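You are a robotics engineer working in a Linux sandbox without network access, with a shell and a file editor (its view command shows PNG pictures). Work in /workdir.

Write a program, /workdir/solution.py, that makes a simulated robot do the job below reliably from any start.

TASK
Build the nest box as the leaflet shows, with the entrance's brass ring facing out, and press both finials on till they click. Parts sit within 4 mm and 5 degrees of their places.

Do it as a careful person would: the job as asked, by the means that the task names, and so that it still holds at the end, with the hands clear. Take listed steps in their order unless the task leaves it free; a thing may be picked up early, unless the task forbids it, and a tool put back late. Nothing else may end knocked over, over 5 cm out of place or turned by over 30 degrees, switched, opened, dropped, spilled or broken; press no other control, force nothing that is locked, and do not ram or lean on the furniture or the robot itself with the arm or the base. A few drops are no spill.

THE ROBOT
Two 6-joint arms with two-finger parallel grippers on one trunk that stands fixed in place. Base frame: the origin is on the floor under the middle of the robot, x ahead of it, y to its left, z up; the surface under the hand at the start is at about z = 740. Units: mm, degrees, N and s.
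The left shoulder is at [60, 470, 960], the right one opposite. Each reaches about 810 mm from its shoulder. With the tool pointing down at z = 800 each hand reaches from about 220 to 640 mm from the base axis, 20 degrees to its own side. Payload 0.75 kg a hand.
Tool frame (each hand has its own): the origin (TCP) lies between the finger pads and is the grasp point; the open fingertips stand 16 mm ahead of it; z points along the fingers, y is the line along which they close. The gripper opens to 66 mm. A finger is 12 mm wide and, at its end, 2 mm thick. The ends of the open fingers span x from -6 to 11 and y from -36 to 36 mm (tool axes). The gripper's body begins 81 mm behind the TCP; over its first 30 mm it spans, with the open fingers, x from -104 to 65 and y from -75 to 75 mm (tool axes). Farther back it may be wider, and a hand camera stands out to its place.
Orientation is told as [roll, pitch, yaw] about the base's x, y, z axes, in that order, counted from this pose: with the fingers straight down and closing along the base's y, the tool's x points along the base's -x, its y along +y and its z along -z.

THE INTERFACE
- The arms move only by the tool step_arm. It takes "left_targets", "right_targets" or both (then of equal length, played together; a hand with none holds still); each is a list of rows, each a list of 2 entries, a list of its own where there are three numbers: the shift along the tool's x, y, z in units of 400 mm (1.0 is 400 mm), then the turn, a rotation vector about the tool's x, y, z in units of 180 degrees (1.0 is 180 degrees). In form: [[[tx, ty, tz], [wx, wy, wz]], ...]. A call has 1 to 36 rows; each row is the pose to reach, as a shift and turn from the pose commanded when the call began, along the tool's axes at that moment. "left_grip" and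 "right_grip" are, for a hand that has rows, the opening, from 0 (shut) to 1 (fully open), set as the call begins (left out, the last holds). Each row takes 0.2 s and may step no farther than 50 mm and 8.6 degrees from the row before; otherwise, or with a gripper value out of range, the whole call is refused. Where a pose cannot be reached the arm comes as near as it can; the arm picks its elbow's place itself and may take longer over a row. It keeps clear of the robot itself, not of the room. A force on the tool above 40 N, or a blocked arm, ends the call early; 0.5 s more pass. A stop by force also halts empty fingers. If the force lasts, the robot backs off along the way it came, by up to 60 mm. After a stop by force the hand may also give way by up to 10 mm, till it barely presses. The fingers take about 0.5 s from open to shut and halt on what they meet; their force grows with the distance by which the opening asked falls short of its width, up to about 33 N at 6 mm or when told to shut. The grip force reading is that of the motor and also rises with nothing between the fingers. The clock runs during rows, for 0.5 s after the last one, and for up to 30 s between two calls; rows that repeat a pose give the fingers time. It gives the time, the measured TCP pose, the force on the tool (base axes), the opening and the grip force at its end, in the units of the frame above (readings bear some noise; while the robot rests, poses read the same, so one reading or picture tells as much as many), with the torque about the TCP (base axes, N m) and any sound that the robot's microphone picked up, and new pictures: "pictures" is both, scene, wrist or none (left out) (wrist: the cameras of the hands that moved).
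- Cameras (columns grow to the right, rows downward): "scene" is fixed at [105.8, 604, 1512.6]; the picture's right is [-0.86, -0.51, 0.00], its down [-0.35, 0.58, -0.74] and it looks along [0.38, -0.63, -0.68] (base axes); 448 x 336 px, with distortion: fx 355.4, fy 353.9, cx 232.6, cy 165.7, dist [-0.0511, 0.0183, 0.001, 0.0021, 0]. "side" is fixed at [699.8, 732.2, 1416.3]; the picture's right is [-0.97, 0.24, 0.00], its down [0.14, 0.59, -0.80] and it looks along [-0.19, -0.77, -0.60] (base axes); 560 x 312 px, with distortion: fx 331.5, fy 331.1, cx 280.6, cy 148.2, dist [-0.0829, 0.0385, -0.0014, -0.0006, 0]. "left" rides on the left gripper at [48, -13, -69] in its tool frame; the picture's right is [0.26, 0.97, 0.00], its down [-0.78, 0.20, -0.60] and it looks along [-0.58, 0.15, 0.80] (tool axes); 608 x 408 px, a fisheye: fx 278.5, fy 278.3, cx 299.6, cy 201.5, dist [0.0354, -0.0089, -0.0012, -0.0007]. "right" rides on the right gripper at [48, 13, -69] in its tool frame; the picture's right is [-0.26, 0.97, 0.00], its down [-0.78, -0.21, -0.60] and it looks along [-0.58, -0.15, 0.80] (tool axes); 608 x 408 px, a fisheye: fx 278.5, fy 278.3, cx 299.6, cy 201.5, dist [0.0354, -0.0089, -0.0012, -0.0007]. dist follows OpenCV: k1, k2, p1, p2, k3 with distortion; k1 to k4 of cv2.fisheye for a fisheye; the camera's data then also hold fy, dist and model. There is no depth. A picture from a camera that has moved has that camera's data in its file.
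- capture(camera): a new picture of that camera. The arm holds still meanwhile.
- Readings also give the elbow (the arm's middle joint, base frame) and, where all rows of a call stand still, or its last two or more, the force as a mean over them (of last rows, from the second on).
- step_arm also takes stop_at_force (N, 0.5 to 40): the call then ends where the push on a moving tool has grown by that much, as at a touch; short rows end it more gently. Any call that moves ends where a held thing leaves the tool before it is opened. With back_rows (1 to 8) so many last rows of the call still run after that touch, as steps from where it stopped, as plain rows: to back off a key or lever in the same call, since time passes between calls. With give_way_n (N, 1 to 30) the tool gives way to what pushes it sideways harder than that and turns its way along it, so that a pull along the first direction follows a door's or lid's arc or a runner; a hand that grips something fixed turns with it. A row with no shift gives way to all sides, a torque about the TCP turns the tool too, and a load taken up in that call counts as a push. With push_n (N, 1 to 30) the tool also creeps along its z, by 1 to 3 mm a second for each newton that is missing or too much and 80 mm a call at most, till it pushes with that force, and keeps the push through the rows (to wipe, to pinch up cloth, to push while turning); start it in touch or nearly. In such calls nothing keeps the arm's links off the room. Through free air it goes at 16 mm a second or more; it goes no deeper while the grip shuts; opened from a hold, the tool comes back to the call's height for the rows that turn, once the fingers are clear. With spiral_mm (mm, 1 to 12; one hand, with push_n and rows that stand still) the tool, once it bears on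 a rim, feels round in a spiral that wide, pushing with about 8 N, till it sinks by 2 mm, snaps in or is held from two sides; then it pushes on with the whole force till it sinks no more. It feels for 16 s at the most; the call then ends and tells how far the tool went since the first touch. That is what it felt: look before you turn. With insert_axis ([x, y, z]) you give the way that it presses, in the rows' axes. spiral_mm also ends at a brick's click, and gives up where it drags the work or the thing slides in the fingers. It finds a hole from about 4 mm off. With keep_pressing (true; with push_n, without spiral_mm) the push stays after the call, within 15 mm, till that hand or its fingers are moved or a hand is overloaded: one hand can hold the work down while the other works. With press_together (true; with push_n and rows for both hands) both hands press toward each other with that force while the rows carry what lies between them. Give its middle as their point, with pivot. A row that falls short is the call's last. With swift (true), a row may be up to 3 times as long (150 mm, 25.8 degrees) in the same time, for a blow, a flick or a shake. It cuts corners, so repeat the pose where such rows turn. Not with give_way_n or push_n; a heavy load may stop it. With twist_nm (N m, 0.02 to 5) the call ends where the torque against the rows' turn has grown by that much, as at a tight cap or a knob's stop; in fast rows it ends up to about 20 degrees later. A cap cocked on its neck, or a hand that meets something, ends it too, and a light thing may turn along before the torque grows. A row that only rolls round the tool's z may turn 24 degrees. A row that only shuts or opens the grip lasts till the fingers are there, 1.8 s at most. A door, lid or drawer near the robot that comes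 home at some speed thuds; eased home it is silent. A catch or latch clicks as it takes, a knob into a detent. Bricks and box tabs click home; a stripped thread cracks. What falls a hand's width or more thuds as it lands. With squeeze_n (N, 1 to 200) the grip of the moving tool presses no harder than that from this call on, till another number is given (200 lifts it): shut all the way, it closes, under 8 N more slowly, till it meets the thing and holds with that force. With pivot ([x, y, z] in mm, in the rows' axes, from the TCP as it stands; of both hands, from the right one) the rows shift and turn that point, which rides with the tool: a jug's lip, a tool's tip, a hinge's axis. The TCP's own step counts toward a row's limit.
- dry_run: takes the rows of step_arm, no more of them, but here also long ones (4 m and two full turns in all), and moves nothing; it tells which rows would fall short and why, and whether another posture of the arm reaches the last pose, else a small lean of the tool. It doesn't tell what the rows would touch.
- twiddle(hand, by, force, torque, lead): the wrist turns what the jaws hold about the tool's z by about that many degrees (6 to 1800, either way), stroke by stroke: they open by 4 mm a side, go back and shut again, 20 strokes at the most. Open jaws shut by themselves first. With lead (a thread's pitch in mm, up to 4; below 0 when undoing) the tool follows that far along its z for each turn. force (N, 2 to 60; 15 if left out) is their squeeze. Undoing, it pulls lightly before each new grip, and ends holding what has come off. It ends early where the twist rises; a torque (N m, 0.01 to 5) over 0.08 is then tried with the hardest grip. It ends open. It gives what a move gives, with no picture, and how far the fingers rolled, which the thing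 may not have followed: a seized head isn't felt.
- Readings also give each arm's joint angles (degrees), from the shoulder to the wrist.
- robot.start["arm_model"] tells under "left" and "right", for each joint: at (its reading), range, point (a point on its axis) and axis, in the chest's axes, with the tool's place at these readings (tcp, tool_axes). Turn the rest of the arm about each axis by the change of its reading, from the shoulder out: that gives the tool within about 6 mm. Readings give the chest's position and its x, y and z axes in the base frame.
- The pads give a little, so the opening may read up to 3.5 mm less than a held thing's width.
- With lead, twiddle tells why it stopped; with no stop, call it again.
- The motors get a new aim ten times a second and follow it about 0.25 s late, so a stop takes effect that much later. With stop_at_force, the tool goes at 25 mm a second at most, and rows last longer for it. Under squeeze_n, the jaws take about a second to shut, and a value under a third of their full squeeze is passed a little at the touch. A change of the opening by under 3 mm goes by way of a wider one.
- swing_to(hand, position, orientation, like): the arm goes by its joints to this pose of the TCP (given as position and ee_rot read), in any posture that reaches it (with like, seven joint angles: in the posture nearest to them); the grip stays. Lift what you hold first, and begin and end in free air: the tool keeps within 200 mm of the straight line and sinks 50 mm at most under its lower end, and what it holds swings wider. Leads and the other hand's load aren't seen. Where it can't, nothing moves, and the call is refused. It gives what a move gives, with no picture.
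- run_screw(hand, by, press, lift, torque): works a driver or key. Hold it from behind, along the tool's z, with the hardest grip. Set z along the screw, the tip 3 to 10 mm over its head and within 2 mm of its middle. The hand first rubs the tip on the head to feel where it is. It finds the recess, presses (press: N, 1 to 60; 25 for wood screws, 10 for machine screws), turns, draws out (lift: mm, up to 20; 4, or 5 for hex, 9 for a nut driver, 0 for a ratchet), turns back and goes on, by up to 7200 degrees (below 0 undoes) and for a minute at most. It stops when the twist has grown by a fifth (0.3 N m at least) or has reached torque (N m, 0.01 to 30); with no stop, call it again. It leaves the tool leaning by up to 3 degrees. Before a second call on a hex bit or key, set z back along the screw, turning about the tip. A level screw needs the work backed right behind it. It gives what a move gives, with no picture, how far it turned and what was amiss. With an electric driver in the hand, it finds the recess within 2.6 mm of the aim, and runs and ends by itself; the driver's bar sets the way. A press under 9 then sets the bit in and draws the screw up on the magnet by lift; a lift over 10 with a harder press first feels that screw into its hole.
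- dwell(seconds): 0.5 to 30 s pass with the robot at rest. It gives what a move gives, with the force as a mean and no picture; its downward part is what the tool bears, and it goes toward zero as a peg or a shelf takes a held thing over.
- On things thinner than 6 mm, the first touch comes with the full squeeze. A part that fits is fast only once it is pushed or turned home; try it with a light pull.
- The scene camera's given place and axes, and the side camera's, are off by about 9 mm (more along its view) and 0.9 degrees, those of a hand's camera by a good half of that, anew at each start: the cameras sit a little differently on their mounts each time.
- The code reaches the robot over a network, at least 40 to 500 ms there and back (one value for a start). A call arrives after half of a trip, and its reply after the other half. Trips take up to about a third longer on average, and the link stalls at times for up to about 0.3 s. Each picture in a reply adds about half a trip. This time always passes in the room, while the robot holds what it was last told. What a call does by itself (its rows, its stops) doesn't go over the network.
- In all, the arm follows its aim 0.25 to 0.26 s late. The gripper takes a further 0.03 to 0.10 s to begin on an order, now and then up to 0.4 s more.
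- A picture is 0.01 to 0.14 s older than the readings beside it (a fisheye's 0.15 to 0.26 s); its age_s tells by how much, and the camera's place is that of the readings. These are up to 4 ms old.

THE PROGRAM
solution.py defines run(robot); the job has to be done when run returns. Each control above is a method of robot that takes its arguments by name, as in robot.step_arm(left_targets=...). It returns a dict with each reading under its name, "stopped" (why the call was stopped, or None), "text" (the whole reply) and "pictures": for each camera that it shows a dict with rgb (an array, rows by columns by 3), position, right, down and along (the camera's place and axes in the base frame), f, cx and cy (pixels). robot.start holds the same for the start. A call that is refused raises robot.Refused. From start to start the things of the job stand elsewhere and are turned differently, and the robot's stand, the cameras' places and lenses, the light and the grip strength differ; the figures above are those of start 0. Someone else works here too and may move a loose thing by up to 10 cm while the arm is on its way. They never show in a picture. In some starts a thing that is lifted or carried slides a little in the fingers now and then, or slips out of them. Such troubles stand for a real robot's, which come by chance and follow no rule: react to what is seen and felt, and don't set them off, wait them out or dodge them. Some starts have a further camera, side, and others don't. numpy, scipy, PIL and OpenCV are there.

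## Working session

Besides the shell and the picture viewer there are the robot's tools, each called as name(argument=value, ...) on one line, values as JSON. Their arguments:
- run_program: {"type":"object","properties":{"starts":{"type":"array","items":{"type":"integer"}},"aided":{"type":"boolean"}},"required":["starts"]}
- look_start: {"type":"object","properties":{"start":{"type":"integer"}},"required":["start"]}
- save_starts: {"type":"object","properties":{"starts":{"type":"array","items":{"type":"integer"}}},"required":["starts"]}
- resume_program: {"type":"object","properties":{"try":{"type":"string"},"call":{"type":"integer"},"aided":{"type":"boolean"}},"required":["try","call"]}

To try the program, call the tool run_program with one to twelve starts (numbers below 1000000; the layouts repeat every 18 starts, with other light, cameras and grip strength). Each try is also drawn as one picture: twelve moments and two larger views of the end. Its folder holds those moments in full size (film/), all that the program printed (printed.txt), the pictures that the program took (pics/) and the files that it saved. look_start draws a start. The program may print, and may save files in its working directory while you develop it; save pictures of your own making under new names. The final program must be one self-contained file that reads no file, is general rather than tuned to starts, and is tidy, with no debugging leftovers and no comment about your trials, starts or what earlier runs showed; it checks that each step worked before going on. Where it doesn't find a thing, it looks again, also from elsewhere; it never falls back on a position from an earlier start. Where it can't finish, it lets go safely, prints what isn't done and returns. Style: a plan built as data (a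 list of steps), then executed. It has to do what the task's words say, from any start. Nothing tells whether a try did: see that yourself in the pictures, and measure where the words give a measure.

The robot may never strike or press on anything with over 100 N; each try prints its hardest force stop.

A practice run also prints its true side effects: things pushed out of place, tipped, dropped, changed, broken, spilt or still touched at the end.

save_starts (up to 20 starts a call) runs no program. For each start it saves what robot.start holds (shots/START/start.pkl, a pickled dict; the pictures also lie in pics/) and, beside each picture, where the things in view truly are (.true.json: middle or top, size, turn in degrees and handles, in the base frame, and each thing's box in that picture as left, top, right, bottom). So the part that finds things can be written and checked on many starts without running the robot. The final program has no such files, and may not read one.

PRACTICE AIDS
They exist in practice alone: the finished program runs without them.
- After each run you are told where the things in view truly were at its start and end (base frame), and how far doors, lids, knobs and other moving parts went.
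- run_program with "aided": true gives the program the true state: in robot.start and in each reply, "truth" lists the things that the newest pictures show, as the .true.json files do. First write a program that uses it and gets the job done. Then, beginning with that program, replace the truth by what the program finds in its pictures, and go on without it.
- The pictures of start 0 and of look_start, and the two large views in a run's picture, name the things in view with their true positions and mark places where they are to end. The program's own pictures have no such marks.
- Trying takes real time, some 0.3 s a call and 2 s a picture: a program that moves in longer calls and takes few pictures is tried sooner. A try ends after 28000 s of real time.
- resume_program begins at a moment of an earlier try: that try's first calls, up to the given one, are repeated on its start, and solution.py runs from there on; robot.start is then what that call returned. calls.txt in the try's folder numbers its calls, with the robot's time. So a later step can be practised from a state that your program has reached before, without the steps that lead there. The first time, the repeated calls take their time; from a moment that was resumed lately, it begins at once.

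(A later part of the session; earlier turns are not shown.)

```bash
cd /workdir; cat src/j_skills.py
```

```text
# ---------------------------------------------------------------- handling

class Handler(Scout):

    def hold_look(self, arm, *questions, slip=1.0):
        """Measures anew how the part lies between the fingers."""
        part = arm.held
        self.world.loosen(part, SLIP * slip, pad_frame(part))
        self.audit(self.look(arm, slid(part), *questions))
        note('  held', part.fit, twist_of(part.local @ arm.grip.T), arm.width)

    def sight(self, arm, part, grip, width):
        """Brings the open hand before the part, and makes sure that it is where it was thought to be."""
        for _ in range(3 if part.carrier() else 1):
            planned = part.pose() @ grip.T
            self.reach(arm, [backed(planned), planned], width)
            self.audit(self.look(arm, *strayed(part)))
            note('  sighted', part.fit, part.marks.seen, miss_of(planned, part.pose() @ grip.T))
            if any(body.lost for body in self.world.bodies):
                break
            if part.fit > 0.45 and norm((part.pose() @ grip.T - planned)[:3, 3]) < 14:
                return
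        else:
            part.lost = part.holder is None
        raise Trouble('things are not where they were')

    def take(self, arm, part, grip, tight=False):
        self.sight(arm, part, grip, grip.loosed if tight else grip.open)
        goal = part.pose() @ grip.T
        axis = unit(goal[:3, 3] - backed(goal)[:3, 3])
        near = shifted(goal, -axis * (RUN + 12))
        self.glide(arm, near, trust=0.8)
        self.glide(arm, goal, 4, near, trust=0.6)
        for _ in range(4):
            across, along = stray(arm.tool(), goal, apply(goal, PAD), axis)
            note('  at grip', across, along)
            if across < 1.8 and abs(along) < 1.8:
                break
            self.run_up(arm, goal, axis, 0.6)
        self.close_on(arm, part, grip, max(across, abs(along)) < 5)

    def close_on(self, arm, part, grip, there=True):
        width = arm.width
        if there:
            self.grip(arm, 0)
        note('  width', arm.width, self.reply[arm.name + '_finger_force'])
        if not there or not self.gripped(arm, grip):
            self.let_go(arm, width)
            self.world.loosen(part, ON_TABLE * 3)
            part.lost = part.holder is None
            raise Trouble('the fingers did not get hold of the %s' % part.kind)
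        off = twist_of(inv(grip.T) @ inv(part.pose()) @ arm.tool()) * [1, 0, 1, 0, 1, 0]
        local = inv(grip.T @ nudge(off))
        part.origin = (part.holder, part.local)
        self.world.put(part, local, [1.2, 0.3, 1.2, 1, 1.5, 1], arm, inv(local) @ pose(PAD))
        arm.held, arm.grip = part, grip

    @staticmethod
    def gripped(arm, grip):
        return abs(arm.width + 1 - grip.width) < 3.5

    def let_go(self, arm, width, aside=0 * UP):
        arm.held = None
        self.glide(arm, shifted(arm.tool(), aside), width=width, rest=2, trust=0)
        self.glide(arm, backed(arm.tool()), 9)

    def lift(self, arm):
        self.glide(arm, shifted(arm.tool(), UP * LIFT), 7)
        before = arm.held.middle()[2]
        self.hold_look(arm)
        if before - arm.held.middle()[2] > 4:
            self.glide(arm, shifted(arm.tool(), UP * (before - arm.held.middle()[2])), 7)

    def carry(self, arm, *poses):
        self.reach(arm, [T @ inv(arm.held.local) for T in poses])
        self.hold_look(arm)

    def lower(self, arm, goal):
        """Lets the part down to the pose goal and lets go of it there."""
        world, part = self.world, arm.held
        self.carry(arm, shifted(goal, UP * LIFT), goal)
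        self.glide(arm, shifted(goal, UP * 22) @ inv(part.local), 8)
        self.glide(arm, shifted(goal, -UP) @ inv(part.local), 3, trust=0)
        miss = miss_of(part.pose(), goal)
        note('  down', miss)
        if miss[2] < -3:
            self.push(arm, -3 * UP, part.middle())
        self.relax(arm)
        miss *= [1, 1, 0, 0, 0, 1]
        world.lay(part, pose(goal[:3, 3] - miss[:3], turn(-miss[3:]) @ goal[:3, :3]))
        self.let_go(arm, arm.grip.open)
        self.audit(self.look(arm, shoved(part)))
        note('MOVED', part.fit, miss_of(part.pose(), goal))

    def set_down(self, move, goal):
        price, part, arm, grip, _ = move
        note('MOVE', part.kind, arm.name, price, grip.T[:3, 3], part.middle(), goal[:2, 3], yaw_of(goal))
        self.take(arm, part, grip)
        self.lift(arm)
        self.lower(arm, goal)

    def pass_on(self, first, second, T):
        """One hand takes a part and holds it out for the other."""
        note('PASS', first.arm.name, first.price, second.price, T[:3, 3], first.grip.T[:3, 2], second.grip.T[:3, 2])
        part, giver = first.part, first.arm
        self.take(giver, part, first.grip)
        origin = part.origin
        self.lift(giver)
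        self.park(second.arm)
        self.carry(giver, T)
        self.take(second.arm, part, second.grip)
        part.origin = origin
        self.let_go(giver, first.grip.open + 10)
        self.park(giver)

    def drag(self, move, goal):
        world = self.world
        price, floor, arm, grip, _ = move
        note('DRAG', arm.name, price, grip.T[:3, 3])
        self.take(arm, floor, grip)
        world.hand_over(floor, None)
        self.glide(arm, shifted(goal @ grip.T, UP * 2), 6, trust=0)
        self.relax(arm)
        there = arm.tool() @ inv(grip.T)
        world.put(floor, pose((*there[:2, 3], TABLE), rz(yaw_of(there))), ON_TABLE * [2, 2, 1, 1, 1, 8], None,
                  pose(grip.T[:3, 3]))
        self.let_go(arm, grip.loosed)
        self.audit(self.look(arm, shoved(floor)))
        note('floor', floor.fit, twist_of(floor.pose()), twist_of(goal))

    def find_lost(self):
        for body in self.world.bodies:
            if body.lost:
                self.relocate(body)

    def seek_dropped(self, part):
        """Looks for a part that has left the fingers: where it came from, and else below where it was last."""
        world, last = self.world, part.middle()
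        world.put(part, part.origin[1], found_doubt(part.kind), part.origin[0])
        self.inspect(part.middle(), shoved(part))
        if part.fit < 0.55:
            if part.kind not in (*LOOSE, *TOPPLED):
                raise Hopeless('the %s has fallen flat and cannot be picked up' % part.kind)
            world.lay(part, pose((*last[:2], TABLE)))
            part.lost = True


# ---------------------------------------------------------------- putting together

TAP, LEAN, CLICK_FORCES = 8.5, 16.0, (6, 10, 15, 21, 28)


def leaning(place, side, angle, edge, height):
    """A wall's pose over its grooves when it leans to one side; edge and height tell where its lowest edge is."""
    return place.T @ pose((0, side * edge, place.depth + height), rx(-side * angle)) @ pose((0, -4 * side, 0))


class Fitting:
    """The work of putting the part that an arm holds into its place."""

    def __init__(self, builder, arm, base, place, same):
        self.builder, self.world, self.arm = builder, builder.world, arm
        self.base, self.place, self.same = base, place, same
        self.part, self.grip, self.helper = arm.held, arm.grip, self.world.other(arm)
        self.sights, self.runs = [], 0
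        self.axis = builder.floor.pose()[:3, :3] @ place.axis
        self.start = place.at(place.depth)
        if place.depth > 100:
            self.side = min((1, -1), key=lambda side: arm.strain(self.tool(leaning(place, side, LEAN, 1, RUN))))
            self.start = leaning(place, self.side, LEAN, 1, 0)

    def tool(self, T):
        """The tool's pose that puts the part at T in the floor board's frame."""
        return self.place.frame(self.world) @ T @ self.same @ inv(self.part.local)

    def mouth(self):
        return apply(self.place.frame(self.world), self.place.mouth)

    def off(self, T):
        return stray(self.arm.tool(), self.tool(T), self.mouth(), self.axis)

    def depth(self):
        return self.off(self.place.at(self.place.depth))[1]

    def state(self):
        return twist_of(inv(self.place.frame(self.world) @ self.place.T) @ self.part.pose() @ inv(self.same))

    def come(self, past, trust):
        self.builder.run_up(self.arm, self.tool(self.start), self.axis, trust, self.mouth().mean(0), past)

    def push(self, force):
        self.builder.push(self.arm, self.axis * force, self.mouth().mean(0))

    def course(self):
        """Poses of the tool all along the way that it will go."""
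        place = self.place
        tools = [self.tool(place.at(out)) for out in np.linspace(place.depth + RUN, 0, 2 + int(place.depth / 50))]
        return [shifted(self.tool(self.start), -self.axis * (HOVER + RUN))] + tools + [backed(tools[-1])]

    def view_cost(self, way):
        """The best view is a slanting one, and does not take a wall edge on."""
        edge_on = max(0.0, 0.35 - abs(way @ self.part.pose()[:3, 1])) if self.place.depth > 100 else 0
        return 60 * (abs(way @ self.axis - 0.6) + edge_on)

    def watch(self, anew=False, slip=0.4, enough=0.85):
        """Looks at the part and its place with the other hand's camera, if need be from several sides; tells whether
        both could be made out."""
        builder, part = self.builder, self.part
        self.world.loosen(part, SLIP * slip, pad_frame(part))
        for elsewhere in (anew, True, True):
            if elsewhere:
                postures = [self.arm.q] + [builder.joints(self.arm, T) for T in self.course()]
                builder.face(self.helper, self.mouth() - self.axis * 5, 170, self.view_cost, self.sights[-2:], postures)
                self.sights.append(unit(self.mouth().mean(0) - self.helper.camera()[:3, 3]))
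            builder.audit(builder.look(self.helper, slid(part, enough), shoved(self.base)))
            note('  watched', part.fit, self.world.clarity(self.base).fit, self.state(), self.sights[-1] if elsewhere else '')
            if min(part.fit, self.world.clarity(self.base).fit) > 0.55:
                return True
            if self.base.lost:
                break
        return False

    def make_sure(self, anew):
        if not self.watch(anew):
            self.base.lost |= self.base.kind == 'floor' and self.world.clarity(self.base).fit < 0.5
            raise Trouble('could not make out the %s at its place' % self.part.kind)

    def bring(self):
        """Takes the part to above its place, with room to spare in case it has slid down on the way."""
        builder, course = self.builder, self.course()
        above = shifted(course[0], 12 * UP - 10 * self.axis)
        builder.reach(self.arm, course if self.arm.solve(above) is None else [above] + course)
        builder.hold_look(self.arm, shoved(self.base))
        fit, seen, _, _ = self.world.clarity(self.base)
        if self.base.lost:
            builder.relocate(self.base)
            self.bring()
        elif self.part.fit < 0.6 or (seen > 60 and fit < 0.5):
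            self.make_sure(True)

    def hover(self, anew):
        self.come(-HOVER - 3, 0.8)
        self.make_sure(anew)
        for _ in range(4):
            self.come(-HOVER, 0.5)
            note('  hover', self.off(self.start))
            if self.off(self.start)[0] < 1.6:
                break

    def rock_in(self):
        """Dips the leaning wall's lowest edge into the grooves, draws it against their side and rights the wall."""
        arm, builder = self.arm, self.builder
        steps = [(LEAN, 1, h, 0) for h in (1.5, -1)] + [(LEAN, 1, -1.5, dip) for dip in (2, 4)]
        steps += [(LEAN, edge, -1.5, 4) for edge in (4, 7, 10, 13)]
        steps += [(LEAN * left, edge, h, 5) for left, edge, h in zip(
            np.linspace(0.9, 0, 10), (13, 12, 11, 10, 10, 9, 8, 7, 5, 4), np.linspace(-2, -7, 10))]
        lever = math.radians(norm((self.mouth().mean(0) - arm.shoulder)[:2]))
        path = [builder.joints(arm, self.tool(leaning(self.place, self.side, *step))) + [0, dip / lever, 0, 0, 0, 0]
                for *step, dip in steps]
        builder.follow(arm, path, trust=0)

    def enter(self):
        """Tries to start the part in its place; tells whether it went in."""
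        if self.place.depth > 100:
            self.rock_in()
        else:
            self.come(TAP, 0)
            if 1.2 < self.depth() < 5:
                note('  half', self.state())
                self.push(5)
        self.world.jostle(self.base)
        note('  felt', self.state())
        if self.place.depth > 20 and self.depth() > 4:
            self.builder.hold_look(self.arm, slip=2)
            if not self.watch(enough=0.7) or self.off(self.place.at(self.place.depth))[0] > 5:
                note('  tap', self.state(), 'beside')
                return False
        note('  tap', self.state(), 'IN' if self.depth() > 4.5 else '--')
        return self.depth() > 4.5

    def drive_home(self):
        """Takes the part the rest of the way; tells whether it sits."""
        arm, builder, depth = self.arm, self.builder, self.place.depth
        home, out = self.tool(self.place.T), depth - self.depth()
        while out > 0:
            step = min(out + 1, 32)
            builder.glide(arm, shifted(home, -self.axis * (out - step)), 5, shifted(home, -self.axis * out), trust=0)
            out -= step
            note('  in', out, self.state(), arm.force)
            if depth - self.depth() - out > 9:
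                break
        for force in CLICK_FORCES if self.place.kind == 'finial' else (2.5 if self.place.kind == 'perch' else 4, 7):
            if self.clicked() or (force == 7 and self.depth() > depth + 1.2 - self.place.slack):
                break
            self.push(force)
            note('  push', force, self.state(), arm.force, arm.width)
        builder.relax(arm)
        self.world.jostle(self.base)
        seen = self.watch(slip=1.5, enough=0.6)
        if not self.sits():
            self.builder.hold_look(self.arm, slip=2)
        note('  seated', self.state(), seen, self.sits())
        return self.clicked() or (seen and self.sits())

    def clicked(self):
        return self.place.kind == 'finial' and any('snap' in sound or 'click' in sound for sound in self.builder.sounds)

    def sits(self):
        across, along = self.off(self.place.T)
        return across < 5 and along > -self.place.slack

    def withdraw(self):
        out = max(0.0, self.depth()) + HOVER + 4
        self.builder.glide(self.arm, shifted(self.arm.tool(), -self.axis * out), 6, trust=0)
        self.builder.hold_look(self.arm, slip=2)
        self.builder.glide(self.arm, self.course()[0], 12)

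    def insert(self):
        across, along = self.off(self.place.at(self.place.depth))
        if across < 15 and -HOVER < along < self.place.depth + 5:
            if along > 4.5 and self.drive_home():
                return
            self.withdraw()
        self.bring()
        for attempt in range(6):
            self.hover(attempt % 2 == 0)
            if self.enter() and self.drive_home():
                return
            self.withdraw()
        raise Trouble('the %s would not go into its place' % self.place.kind)

    def stays(self):
        """Looks whether the part that has been let go is still in its place."""
        builder, part, place = self.builder, self.part, self.place
        self.world.loosen(part, np.ones(6))
        for arm in (self.arm, self.helper):
            builder.audit(builder.look(arm, settled(part)))
            goal = place.frame(self.world) @ place.T @ self.same
            across, along = stray(part.pose(), goal, self.mouth() + self.axis * place.depth, self.axis)
            note('DONE', part.fit, part.marks.seen, across, along, self.state())
            if part.fit > 0.45 and across < 5 and along > -3:
                return True
        return False

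    def run(self):
        self.runs += 1
        self.builder.sounds.clear()
        regripped = not self.arm.held
        if regripped:
            self.builder.take(self.arm, self.part, self.grip, tight=True)
        self.insert()
        self.world.hand_over(self.part, self.base)
        self.builder.let_go(self.arm, self.grip.loosed, -self.axis * (3 if self.place.kind == 'roof' else 0))
        if not self.stays() and not regripped:
            raise Trouble('the %s did not stay in its place' % self.place.kind)


class Builder(Handler):

    def __init__(self, robot):
        super().__init__(robot)
        self.site, self.failed, self.fitting = None, set(), None

    def untried(self, arm, grip):
        return not grip.loose and (arm, grip) not in self.failed

    def fetch(self, place):
        """Takes a part in a grip that will do for its place, and tells that move."""
        world = self.world
        for _ in range(3):
            frame = place.frame(world)
            parts = [part for part in world.of_kind(place.kind) if part.home is None]
            target, sources = seat(world, parts[0], place, frame), [resting(world, part, part.pose()) for part in parts]
            move = min(filter(None, (cheapest(source, target, self.untried) for source in sources)),
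                       key=lambda move: move.price, default=None)
            direct = move.price if move else math.inf
            if direct < 8:
                break
            if place.kind not in ('finial', 'perch'):
                price, first, second, T = min((passing(source, target, self.untried) for source in sources),
                                              key=lambda option: option[0])
                if price + 3 < direct:
                    self.failed.add((second.arm, second.grip))
                    self.pass_on(first, second, T)
                    return second
            if place.kind not in LOOSE:
                break
            area = footprint(self.floor.shape, frame)
            price, first, spot = min((staging(world, part, place, frame, area) for part in parts),
                                     key=lambda option: option[0])
            if price >= direct:
                break
            self.set_down(first, spot)
            self.find_lost()
        if move is None:
            raise Trouble('found no way to take the %s to its place' % place.kind)
        note('FIT', place.kind, round(move.price, 1), move.arm.name, move.part.middle(), 'z',
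             (move.part.pose() @ move.grip.T)[:3, 2], move.grip.T[:3, 3])
        self.failed.add((move.arm, move.grip))
        self.take(move.arm, move.part, move.grip)
        self.lift(move.arm)
        return move

    def fit(self, place):
        if self.fitting is None:
            move = self.fetch(place)
            self.fitting = Fitting(self, move.arm, self.floor, place, SAME[place.kind][move.way])
        self.fitting.run()
        self.fitting.part.home, self.fitting = place.T @ self.fitting.same, None
        self.world.jostle(self.floor, 0.2)
        self.failed.clear()

    def put_back(self, arm):
        """Returns the part in the hand to where it came from, or else leaves it on the table."""
        part = arm.held
        holder, local = part.origin
        if holder is not None:
            return Fitting(self, arm, holder, Berth(part.kind, holder, local), np.eye(4)).run()
        if arm.strain(local @ inv(part.local)) == math.inf:
            return self.set_aside(arm)
        return self.lower(arm, local)

    def set_aside(self, arm):
        world, part = self.world, arm.held
        for _, T in free_spots(world, part, footprint(HOUSE, self.floor.pose())):
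            spot = resting(world, part, T)
            move = cheapest(spot, spot, lambda other, grip: other is arm and grip is arm.grip)
            if move and move.price < 20:
                return self.lower(arm, T @ SAME[part.kind][move.way])
        raise Trouble('found nowhere to put the %s down' % part.kind)

    def recover(self):
        """Makes ready for another try. A part that is on its way to its place gets a second run in the same grip."""
        fitting = self.fitting
        for arm in self.world.arms:
            part = arm.held
            if part is self.floor:
                part.lost = True
                self.let_go(arm, arm.grip.loosed)
            elif part and not self.holds(arm):
                self.fitting = None
                self.let_go(arm, arm.grip.open)
                self.seek_dropped(part)
            elif part and not (fitting and (fitting.runs < 2 or not self.returnable(arm))):
                self.fitting = None
                self.put_back(arm)
        if fitting and fitting is self.fitting and not fitting.arm.held and fitting.runs > 1:
            self.fitting = None
            self.seek_dropped(fitting.part)

    @staticmethod
    def returnable(arm):
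        holder, local = arm.held.origin
        return holder is None or arm.strain(holder.pose() @ local @ inv(arm.held.local)) < 20

    def give_up(self):
        """Empties the hands and takes them clear, as far as that still goes."""
        for arm, skill in itertools.product(self.world.arms, (self.put_back, self.set_aside)):
            if arm.held:
                    skill(arm)
            self.retire()

    def clear_site(self, places):
        """Chooses a site within reach of both arms and sets aside the parts that lie in the way."""
        world, floor = self.world, self.floor
        self.site = site = site_for(world)
        note('SITE', site[:2, 3])
        for _ in range(10):
            self.find_lost()
            swept = footprint(floor.shape, floor.pose(), site)
            parts = [part for part in world.of_kind(*LOOSE) if in_way(world, part, site, swept)]
            if not parts:
                return
            for part in parts:
                place = next(place for place in places if place.kind == part.kind)
                _, move, spot = staging(world, part, place, site, swept)
                if move:
                    self.set_down(move, spot)
                    break
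            else:
                break
        raise Trouble('found no way to clear the table')

    def prepare(self, places):
        """Draws the floor board to a cleared site."""
        world, floor = self.world, self.floor
        self.clear_site(places)
        for _ in range(5):
            self.find_lost()
            miss = miss_of(floor.pose(), self.site)
            if norm(miss[:3]) < 12 and abs(miss[5]) < 5:
                return
            source = Station(world, floor, [[floor.pose()]])
            for share in (1, 0.6, 0.3):
                goal = blend(floor.pose(), self.site, share)
                move = cheapest(source, Station(world, floor, [[blend(floor.pose(), goal, 0.5), goal]]))
                if move:
                    self.drag(move, goal)
                    break
        raise Trouble('the floor board could not be brought within reach')

    def retire(self):
        for arm in sorted(self.world.arms, key=lambda arm: -arm.tool()[2, 3]):
            self.park(arm)
```

```bash
cd /workdir; cat src/a_head.py src/b_shape.py src/c_kin.py
```

```text
"""Builds the nest box. Lengths are in mm, angles in degrees, poses are 4 x 4 matrices."""
import collections
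import contextlib
import itertools
import math

import cv2
import numpy as np
from scipy.spatial import ConvexHull, cKDTree

TABLE, OPEN = 740.0, 66.0
DOWN = np.diag([-1.0, 1.0, -1.0])
X, Y, UP = np.eye(3)


class Trouble(Exception):
    """A step did not work out."""


class Hopeless(Trouble):
    """A step did not work out, and another try would not help."""


# ---------------------------------------------------------------- geometry

def norm(v):
    return np.linalg.norm(v, axis=-1)


def unit(v):
    v = np.asarray(v, float)
    return v / (norm(v)[..., None] + 1e-12)


def turn(vector):
    return cv2.Rodrigues(np.radians(np.asarray(vector, float)))[0]


def turn_of(R):
    return np.degrees(cv2.Rodrigues(np.ascontiguousarray(R[:3, :3]))[0].ravel())


def rx(angle):
    c, s = math.cos(math.radians(angle)), math.sin(math.radians(angle))
    return np.array([[1, 0, 0], [0, c, -s], [0, s, c]])


def ry(angle):
    c, s = math.cos(math.radians(angle)), math.sin(math.radians(angle))
    return np.array([[c, 0, s], [0, 1, 0], [-s, 0, c]])


def rz(angle):
    c, s = math.cos(math.radians(angle)), math.sin(math.radians(angle))
    return np.array([[c, -s, 0], [s, c, 0], [0, 0, 1]])


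def pose(place=(0, 0, 0), R=None):
    T = np.eye(4)
    T[:3, 3] = place
    if R is not None:
        T[:3, :3] = R
    return T


def inv(T):
    return pose(-T[:3, :3].T @ T[:3, 3], T[:3, :3].T)


def apply(T, points):
    return np.asarray(points, float) @ T[:3, :3].T + T[:3, 3]


def shifted(T, by):
    return pose(by) @ T


def nudge(twist):
    return pose(twist[:3], turn(twist[3:]))


def twist_of(T):
    return np.concatenate([T[:3, 3], turn_of(T)])


def adjoint(T):
    """Takes a small twist from the frame T to the frame that T is given in."""
    A = np.zeros((6, 6))
    A[:3, :3] = A[3:, 3:] = T[:3, :3]
    A[:3, 3:] = np.radians(np.cross(T[:3, 3], T[:3, :3].T).T)
    return A


def blend(A, B, part):
    return pose(A[:3, 3] + part * (B[:3, 3] - A[:3, 3]), A[:3, :3] @ turn(part * turn_of(inv(A) @ B)))


def yaw_of(T):
    return math.degrees(math.atan2(T[1, 0], T[0, 0]))


def tilt_of(T):
    return math.degrees(math.acos(min(1.0, T[2, 2])))


def circle(centre, axis, radius, count):
    axis = unit(axis)
    u = unit(np.cross(axis, [1, 0, 0] if abs(axis[0]) < 0.9 else [0, 1, 0]))
    angle = np.arange(count)[:, None] * 2 * math.pi / count
    return np.asarray(centre, float) + radius * (np.cos(angle) * u + np.sin(angle) * np.cross(axis, u))


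# ---------------------------------------------------------------- shapes

class Shape:
    """Convex solids, which hide and collide, with the sharp edges and turned profiles that a camera sees."""

    def __init__(self, pale=False):
        self.hulls, self.lines, self.turned, self.pale = [], [], [], pale

    def solid(self, corners):
        self.hulls.append(np.asarray(corners, float))
        return self

    def path(self, points, closed=True):
        points = np.asarray(points, float)
        self.lines += list(zip(points, np.roll(points, -1, 0)))[:None if closed else -1]
        return self

    def prism(self, outline, low, high, axes=(0, 1, 2), solid=True, edges=True, upright=None):
        ends = np.zeros((2, len(outline), 3))
        ends[:, :, list(axes[:2])] = outline
        ends[:, :, axes[2]] = [[low], [high]]
        if solid:
            self.solid(np.vstack(ends))
        if edges:
            self.path(ends[0]).path(ends[1])
            self.lines += [(ends[0, i], ends[1, i]) for i in upright or range(len(outline))]
        return self

    def box(self, low, high, **how):
        outline = [(low[0], low[1]), (high[0], low[1]), (high[0], high[1]), (low[0], high[1])]
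        return self.prism(outline, low[2], high[2], **how)

    def ring(self, centre, axis, radius, count=12):
        return self.path(circle(centre, axis, radius / math.cos(math.pi / count / 1.2), count))

    def lathe(self, origin, axis, profile, rims=()):
        origin, axis = np.asarray(origin, float), unit(axis)
        for (r0, h0), (r1, h1) in zip(profile, profile[1:]):
            if h1 != h0:
                self.turned.append((origin + axis * h0, origin + axis * h1, r0, r1))
                self.solid(np.vstack([circle(origin + axis * h, axis, r, 8) for r, h in ((r0, h0), (r1, h1))]))
        for i in rims:
            self.ring(origin + axis * profile[i][1], axis, profile[i][0])
        return self

    def join(self, other, T):
        self.hulls += [apply(T, corners) for corners in other.hulls]
        self.lines += list(apply(T, other.lines))
        return self

    def finish(self, spacing=9.0):
        planes, skin = [], []
        for corners in self.hulls:
            hull = ConvexHull(corners)
            planes.append(hull.equations[np.unique(hull.equations.round(4), axis=0, return_index=True)[1]])
            for i, j in zip(*np.nonzero(hull.neighbors > np.arange(len(hull.neighbors))[:, None])):
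                if hull.equations[i, :3] @ hull.equations[hull.neighbors[i, j], :3] < 0.99:
                    a, b = corners[np.delete(hull.simplices[i], j)]
                    skin.append(np.linspace(a, b, 2 + int(norm(b - a) / spacing)))
        skin = np.vstack(skin)
        self.skin = skin[np.unique((skin / 3).round(), axis=0, return_index=True)[1]]
        self.planes = np.vstack(planes)
        self.first = np.cumsum([0] + [len(p) for p in planes])[:-1]
        self.corners = np.vstack(self.hulls)
        self.low, self.high = self.corners.min(0), self.corners.max(0)
        self.middle, self.radius = (self.low + self.high) / 2, norm(self.high - self.low) / 2
        self.lines = np.array(self.lines).reshape(-1, 2, 3)
        return self

    def edges(self, eye):
        """The sharp edges, and the outlines of the turned pieces as seen from eye."""
        lines = [self.lines]
        for a, b, r0, r1 in self.turned:
            axis = unit(b - a)
            up = (eye - a) @ axis
            out = eye - a - up * axis
            cos = (r0 + (r1 - r0) / norm(b - a) * up) / (norm(out) + 1e-9)
            for sign in (-1, 1):
                n = unit(out) * cos + sign * np.cross(axis, unit(out)) * math.sqrt(max(0.0, 1 - cos * cos))
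                lines.append([[a + r0 * n, b + r1 * n]] if abs(cos) < 0.98 else [[a, a]])
        return np.vstack(lines)

    def outline(self, eye, step):
        """Points on the edges, step radians apart, with their tangents and the number of their edge."""
        lines = self.edges(eye)
        span = lines[:, 1] - lines[:, 0]
        length = norm(span)
        count = np.maximum(1, np.round(length / (step * norm(lines.mean(1) - eye)))).astype(int) * (length > 0.1)
        edge = np.repeat(np.arange(len(lines)), count)
        part = (np.arange(len(edge)) - (np.cumsum(count) - count)[edge] + 0.5) / count[edge]
        return lines[edge, 0] + span[edge] * part[:, None], unit(span[edge]), edge

    def clearness(self, eye, points, tangents):
        """How plainly each edge point shows: a pale shape's lengthwise edges hardly do unless they bound it."""
        if not self.pale:
            return np.ones(len(points))
        beyond, aside = eye + 2 * (points - eye), 2 * unit(np.cross(points - eye, tangents))
        inner = self.hides(eye, beyond + aside) & self.hides(eye, beyond - aside)
        return np.where(inner & (np.abs(tangents[:, 0]) > 0.999), 0.1, 1.0)

    def hides(self, eye, points, margin=-0.25):
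        """Which of the points lie behind this shape."""
        ray = points - eye
        ray[np.abs(ray) < 1e-9] = 1e-9
        a, b = (self.low - 1 - abs(margin) - eye) / ray, (self.high + 1 + abs(margin) - eye) / ray
        near = np.minimum(a, b).max(1).clip(0) < np.maximum(a, b).min(1).clip(None, 1)
        if near.any():
            rate = ray[near] @ self.planes[:, :3].T
            rate[np.abs(rate) < 1e-9] = 1e-9
            t = (margin - self.planes[:, :3] @ eye - self.planes[:, 3]) / rate
            enter = np.maximum.reduceat(np.where(rate < 0, t, 0.0), self.first, axis=1)
            leave = np.minimum.reduceat(np.where(rate > 0, t, 1.0), self.first, axis=1)
            near[near] = (enter.clip(0) < leave.clip(None, 1)).any(1)
        return near

    def gap(self, points, within=30.0):
        """About how far the nearest of the points lies outside this shape, up to within."""
        outside = np.maximum(self.low - points, points - self.high).max(1)
        near = outside < within
        if not near.any():
            return within
        heights = np.maximum.reduceat(points[near] @ self.planes[:, :3].T + self.planes[:, 3], self.first, axis=1)
        return min(within, np.maximum(heights.min(1), outside[near]).min())


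def cut_corners(half_x, low, high, cut):
    return [(cut - half_x, low), (half_x - cut, low), (half_x, low + cut), (half_x, high - cut),
            (half_x - cut, high), (cut - half_x, high), (-half_x, high - cut), (-half_x, low + cut)]


PITCH = 56.0
CORNERS = [(PITCH, PITCH), (-PITCH, PITCH), (-PITCH, -PITCH), (PITCH, -PITCH)]


def floor_shape():
    shape = Shape().prism(cut_corners(80, -80, 80, 4), 0, 18)
    for x, y in CORNERS:
        shape.path([(x + u, y + v, 18) for u, v in ((8, 8), (8, -8), (-8, -8), (-8, 8))])
    return shape


def post_shape():
    """The origin is at the shoulder; the grooves face +x and +y."""
    w, d = 4.3, 8.0
    outline = [(-14, -14), (14, -14), (14, -w), (d, -w), (d, w), (14, w),
               (14, 14), (w, 14), (w, d), (-w, d), (-w, 14), (-14, 14)]
    shape = Shape().prism(outline, 0, 140, solid=False, upright=[0, 1, 2, 5, 6, 7, 10, 11])
    for high in ((d, d), (14, -w), (-w, 14)):
        shape.box((-14, -14, 0), (*high, 140), edges=False)
    shape.box((w, w, 0), (14, 14, 140), edges=False).box((-7.7, -7.7, -16), (7.7, 7.7, 0), edges=False)
    for x, y in itertools.product((-7.7, 7.7), repeat=2):
        shape.path([(x, y, 0), (x, y, -14)], False)
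    return shape.lathe((0, 0, 140), UP, [(3.9, 0), (3.9, 9.5), (2.2, 12)], rims=[0])


def wall_shape(entrance):
    """The brass ring is on the -y face."""
    shape = Shape().prism(cut_corners(47.5, 0, 139, 1.5), -4, 4, axes=(0, 2, 1), upright=[1, 2, 3, 4, 5, 6, 7, 0])
    if entrance:
        shape.ring((0, -4.3, 102), (0, 1, 0), 25.3, 24)
        for y in (-4, 4):
            shape.ring((0, y, 102), (0, 1, 0), 13.5, 16).ring((0, y, 60), (0, 1, 0), 3.9)
    return shape


def gable_shape():
    shape = Shape().prism([(-70, 0), (70, 0), (70, 16), (15, 71), (-15, 71), (-70, 16)], -12, 12, axes=(0, 2, 1))
    shape.lathe((0, 0, 71), UP, [(3.85, 0), (3.85, 29), (2.6, 32)], rims=[0])
    for side in (1, -1):
        shape.lathe((side * 53.9, 0, 32.1), (side, 0, 1), [(3.8, 0), (3.8, 12), (2, 15)], rims=[0])
    return shape


ROOF_HOLE = 55.0


def roof_shape():
    shape = Shape().box((-88, -5, 0), (88, 5, 110))
    for x, y in itertools.product((-PITCH, PITCH), (-5, 5)):
        shape.ring((x, y, ROOF_HOLE), (0, 1, 0), 4)
    return shape


def ridge_shape():
    outline = [(-14, 0), (14, 0), (23, 9.2), (23, 12.8), (14, 22), (-14, 22), (-23, 12.8), (-23, 9.2)]
    shape = Shape(pale=True).prism(outline, -88, 88, axes=(1, 2, 0))
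    return shape.ring((-PITCH, 0, 22), UP, 3.9).ring((PITCH, 0, 22), UP, 3.9)


def finger_shape(side):
    """A finger whose tip lies at y = 0."""
    def mirrored(points):
        return np.array(points, float) * [1, side, 1]
    tip = [(8, 0.2, 15.5), (-2, 0.2, 15.5), (8, 1.9, 15.5), (-2, 1.9, 15.5)]
    shape = Shape().solid(mirrored(tip + [(-27.1, 7.1, -55), (19.2, 6, -40), (19.2, 25.8, -40), (-24, 20, -55),
                                          (15, 7, -55), (15, 27, -55)]))
    shape.solid(mirrored(np.vstack([circle((19.9, y, -49.4), (0, 1, 0), 8, 8) for y in (6, 27)])))
    shape.solid(mirrored(list(itertools.product((-20, 22), (8, 30), (-82, -55)))))
    return shape.path(mirrored([(-19.6, 5.0, -34), tip[1], tip[0]]), False).path(
        mirrored([tip[2], (16.7, 20.4, -27.5)]), False)


def palm_shape():
    shape = Shape().box((-32, -62, -135), (32, 62, -81), edges=False)
    shape.box((-104, -30, -140), (-30, 30, -81), edges=False).box((30, -32, -105), (65, 32, -72), edges=False)
    return shape.box((-35, -35, -235), (35, 35, -135), edges=False)


SHAPES = {name: shape.finish() for name, shape in {
    'floor': floor_shape(), 'post': post_shape(), 'wall': wall_shape(False), 'entrance': wall_shape(True),
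    'gable': gable_shape(), 'roof': roof_shape(), 'ridge': ridge_shape(),
    'finial': Shape().lathe((0, 0, 0), UP, [(10.6, 0), (10.6, 11.5), (6, 13.7), (11.7, 20.7), (9.9, 27.9), (0.5, 33)],
                            rims=[0, 1, 3, 4]),
    'perch': Shape().lathe((0, 0, 0), (-1, 0, 0), [(2.4, -16), (3.6, -14), (3.6, 0), (6.6, 0), (6.6, 30), (4.5, 34)],
                           rims=[0, 3, 5]),
    'post rack': Shape().box((-125, -25, 0), (125, 25, 20)),
    'wall rack': Shape().box((-55, -96, 0), (55, 96, 28)),
    'roof rack': Shape().box((-60, -47, 0), (60, 47, 28)),
    'leaflet': Shape().prism([(-80, 0), (120, 0), (80, 270), (72, 270)], -220, 220, axes=(0, 2, 1), edges=False),
    'finger+': finger_shape(1), 'finger-': finger_shape(-1), 'palm': palm_shape(),
    'link': Shape().box((-28, -28, -20), (28, 28, 310), edges=False),
}.items()}


# ---------------------------------------------------------------- the arms' geometry

UPPER, BEND, FORE, HAND = math.hypot(300, 60), math.degrees(math.atan2(60, 300)), 300.0, 199.8
LOWEST = np.array([-170.0, -95.0, 36.0, -165.0, 16.0, -168.0])
HIGHEST = np.array([170.0, 67.0, 170.0, 165.0, 121.0, 168.0])
LEVER = np.array([9.0, 9.0, 7.0, 3.0, 3.5, 1.5])
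ARM_DOUBT = np.array([3, 3, 2, 0.3, 0.3, 0.3] + [1.5, 1.2, 1.2, 2, 2, 2] + [0.25] * 3 + [4, 4, 4, 0.3, 0.3, 0.3]
                     + [0.45, 0.45, 0.45, 0.1, 0.1, 0.1])
BASE, ZERO, SAG, MOUNT, WOBBLE = slice(0, 6), slice(6, 12), slice(12, 15), slice(15, 21), slice(21, 27)


class Arm:
    """Joint angles are those of the motors; error holds what parts the true hand and its camera from them."""

    def __init__(self, name, start, first):
        self.name, self.side = name, -1.0 if name == 'left' else 1.0
        self.shoulder = np.array([60.0, -470.0 * self.side, 960.0])
        self.slot = slice(first, first + len(ARM_DOUBT))
        self.error = np.zeros(len(ARM_DOUBT))
        self.lens = inv(self.read_pose(start)) @ camera_pose(start['pictures'][name])
        self.read(start)
        self.held = self.grip = None
        self.command, self.heading = self.q.copy(), np.zeros(6)
        self.table_tone = np.log([115.0, 118.0, 108.0])

    def read_pose(self, reply):
        roll, pitch, yaw = reply[self.name + '_ee_rot']
        return pose(reply[self.name + '_position'], rz(yaw) @ ry(pitch) @ rx(roll) @ DOWN)

    def read(self, reply):
        read = np.array(reply[self.name + '_joint angles'])[[0, 1, 3, 4, 5, 6]]
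        q = self.solve_plain(self.read_pose(reply))
        self.q = q if (np.abs(q - read) < 1.5).all() else read
        self.width = reply[self.name + '_gripper_width']
        self.force = np.array(reply.get(self.name + '_mean force', reply[self.name + '_force']))

    def chain(self, q):
        """The joints' places and axes, and the tool's pose, for a flawless arm."""
        A = rz(self.side * q[0])
        elbow = self.shoulder + A @ ry(q[1] + BEND)[:, 2] * UPPER
        B = A @ ry(q[1] + q[2])
        wrist = elbow + B[:, 2] * FORE
        C = B @ rz(self.side * q[3]) @ ry(q[4])
        places = np.array([self.shoulder, self.shoulder, elbow, wrist, wrist, wrist])
        axes = np.array([self.side * UP, A[:, 1], A[:, 1], self.side * B[:, 2], C[:, 1], self.side * C[:, 2]])
        return places, axes, pose(wrist + C[:, 2] * HAND, C @ rz(self.side * q[5]))

    def solve_plain(self, T):
        """The joint angles of a flawless arm for one pose or many; not a number where out of reach."""
        w = T[..., :3, 3] - HAND * T[..., :3, 2] - self.shoulder
        d = norm(w)
        d = np.where((d > 50) & (d < UPPER + FORE - 0.5), d, np.nan)
        heading, lean = np.arctan2(w[..., 1], w[..., 0]), np.arccos(w[..., 2] / d)
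        upper = lean - np.arccos((UPPER ** 2 + d * d - FORE ** 2) / (2 * UPPER * d)) - math.radians(BEND)
        fore = lean + np.arccos((FORE ** 2 + d * d - UPPER ** 2) / (2 * FORE * d))
        c, s, cf, sf = (f(angle)[..., None] for angle in (heading, fore) for f in (np.cos, np.sin))
        out, y = c * T[..., 0, :3] + s * T[..., 1, :3], c * T[..., 1, :3] - s * T[..., 0, :3]
        x, z = cf * out - sf * T[..., 2, :3], sf * out + cf * T[..., 2, :3]
        q = [self.side * heading, upper, fore - upper, self.side * np.arctan2(y[..., 2], x[..., 2]),
             np.arccos(z[..., 2].clip(-1, 1)), self.side * np.arctan2(z[..., 1], -z[..., 0])]
        return np.degrees(np.stack(q, -1))

    @staticmethod
    def loads(q):
        """How much the arm's weight bends each of three joints."""
        q = np.radians(q)
        upper, fore = np.sin(q[..., 1] + math.radians(BEND)), np.sin(q[..., 1] + q[..., 2])
        hand = np.sin(q[..., 1] + q[..., 2] + q[..., 4])
        L = np.zeros(q.shape + (3,))
        L[..., 1, 0], L[..., 2, 1], L[..., 4, 2] = 0.8 * upper + 0.5 * fore + 0.1 * hand, fore + 0.2 * hand, hand
        return L

    def offsets(self, q):
        return self.error[ZERO] + self.loads(q) @ self.error[SAG]

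    def stand(self):
        return pose(self.shoulder) @ nudge(self.error[BASE]) @ pose(-self.shoulder)

    def tool(self, q=None):
        q = self.q if q is None else q
        return self.stand() @ self.chain(q + self.offsets(q))[2] @ nudge(self.error[WOBBLE])

    def mount(self):
        return self.lens @ nudge(self.error[MOUNT])

    def camera(self, q=None):
        return self.tool(q) @ self.mount()

    def solve_all(self, T):
        """The motor angles that truly bring the tool to each pose."""
        q = self.solve_plain(inv(self.stand()) @ T @ inv(nudge(self.error[WOBBLE])))
        return q - self.offsets(q)

    def solve(self, T, spare=0.0):
        q = self.solve_all(T)
        return q if ((q >= LOWEST + spare) & (q <= HIGHEST - spare)).all() else None

    @staticmethod
    def outreach(q):
        """How far the wrist is from the shoulder's upright axis; close to it the arm may flip over."""
        return UPPER * np.sin(np.radians(q[..., 1] + BEND)) + FORE * np.sin(np.radians(q[..., 1] + q[..., 2]))

    def strain(self, T):
        """For each pose, a price that rises near the joints' limits and is endless past them."""
        q = self.solve_all(T)
        room = np.minimum(q - LOWEST, HIGHEST - q)
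        price = (1 - room / [20, 10, 28, 25, 18, 25]).clip(0) ** 2 @ [10, 10, 10, 10, 6, 10] + np.abs(q[..., 3]) / 90
        return np.where((room > 2).all(-1) & (self.outreach(q) > 100), price, np.inf)

    def rates(self, q, about):
        """How a degree of each joint shifts the point about and turns the tool, in the base's axes."""
        places, axes, _ = self.chain(q + self.offsets(q))
        return np.vstack([np.radians(np.cross(axes, about - places)).T, axes.T])

    def sway(self, size):
        """How the tool's twist in the base frame follows from the state."""
        J = np.zeros((6, size))
        own = J[:, self.slot]
        own[:, BASE], own[:, ZERO] = adjoint(pose(self.shoulder)), self.rates(self.q, np.zeros(3))
        own[:, SAG], own[:, WOBBLE] = own[:, ZERO] @ self.loads(self.q), adjoint(self.tool())
        return J

    def hand(self, T, width):
        return [(SHAPES['finger+'], T @ pose((0, width / 2, 0))), (SHAPES['finger-'], T @ pose((0, -width / 2, 0))),
                (SHAPES['palm'], T)]

    def links(self, q):
        places, axes, _ = self.chain(q + self.offsets(q))
        along = unit(np.diff(places[1:4], axis=0))
        return [(SHAPES['link'], pose(p, np.array([np.cross(axes[1], z), axes[1], z]).T))
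                for p, z in zip(places[1:3], along)]

    def bulk(self, q, width):
        return self.hand(self.tool(q), width) + self.links(q)


def aim(place, heading, tilt=0.0, roll=0.0):
    """A tool pose whose fingers lean from straight down toward heading; roll 180 puts the camera on top."""
    return pose(place, rz(heading) @ ry(-tilt) @ DOWN @ rz(roll))
```

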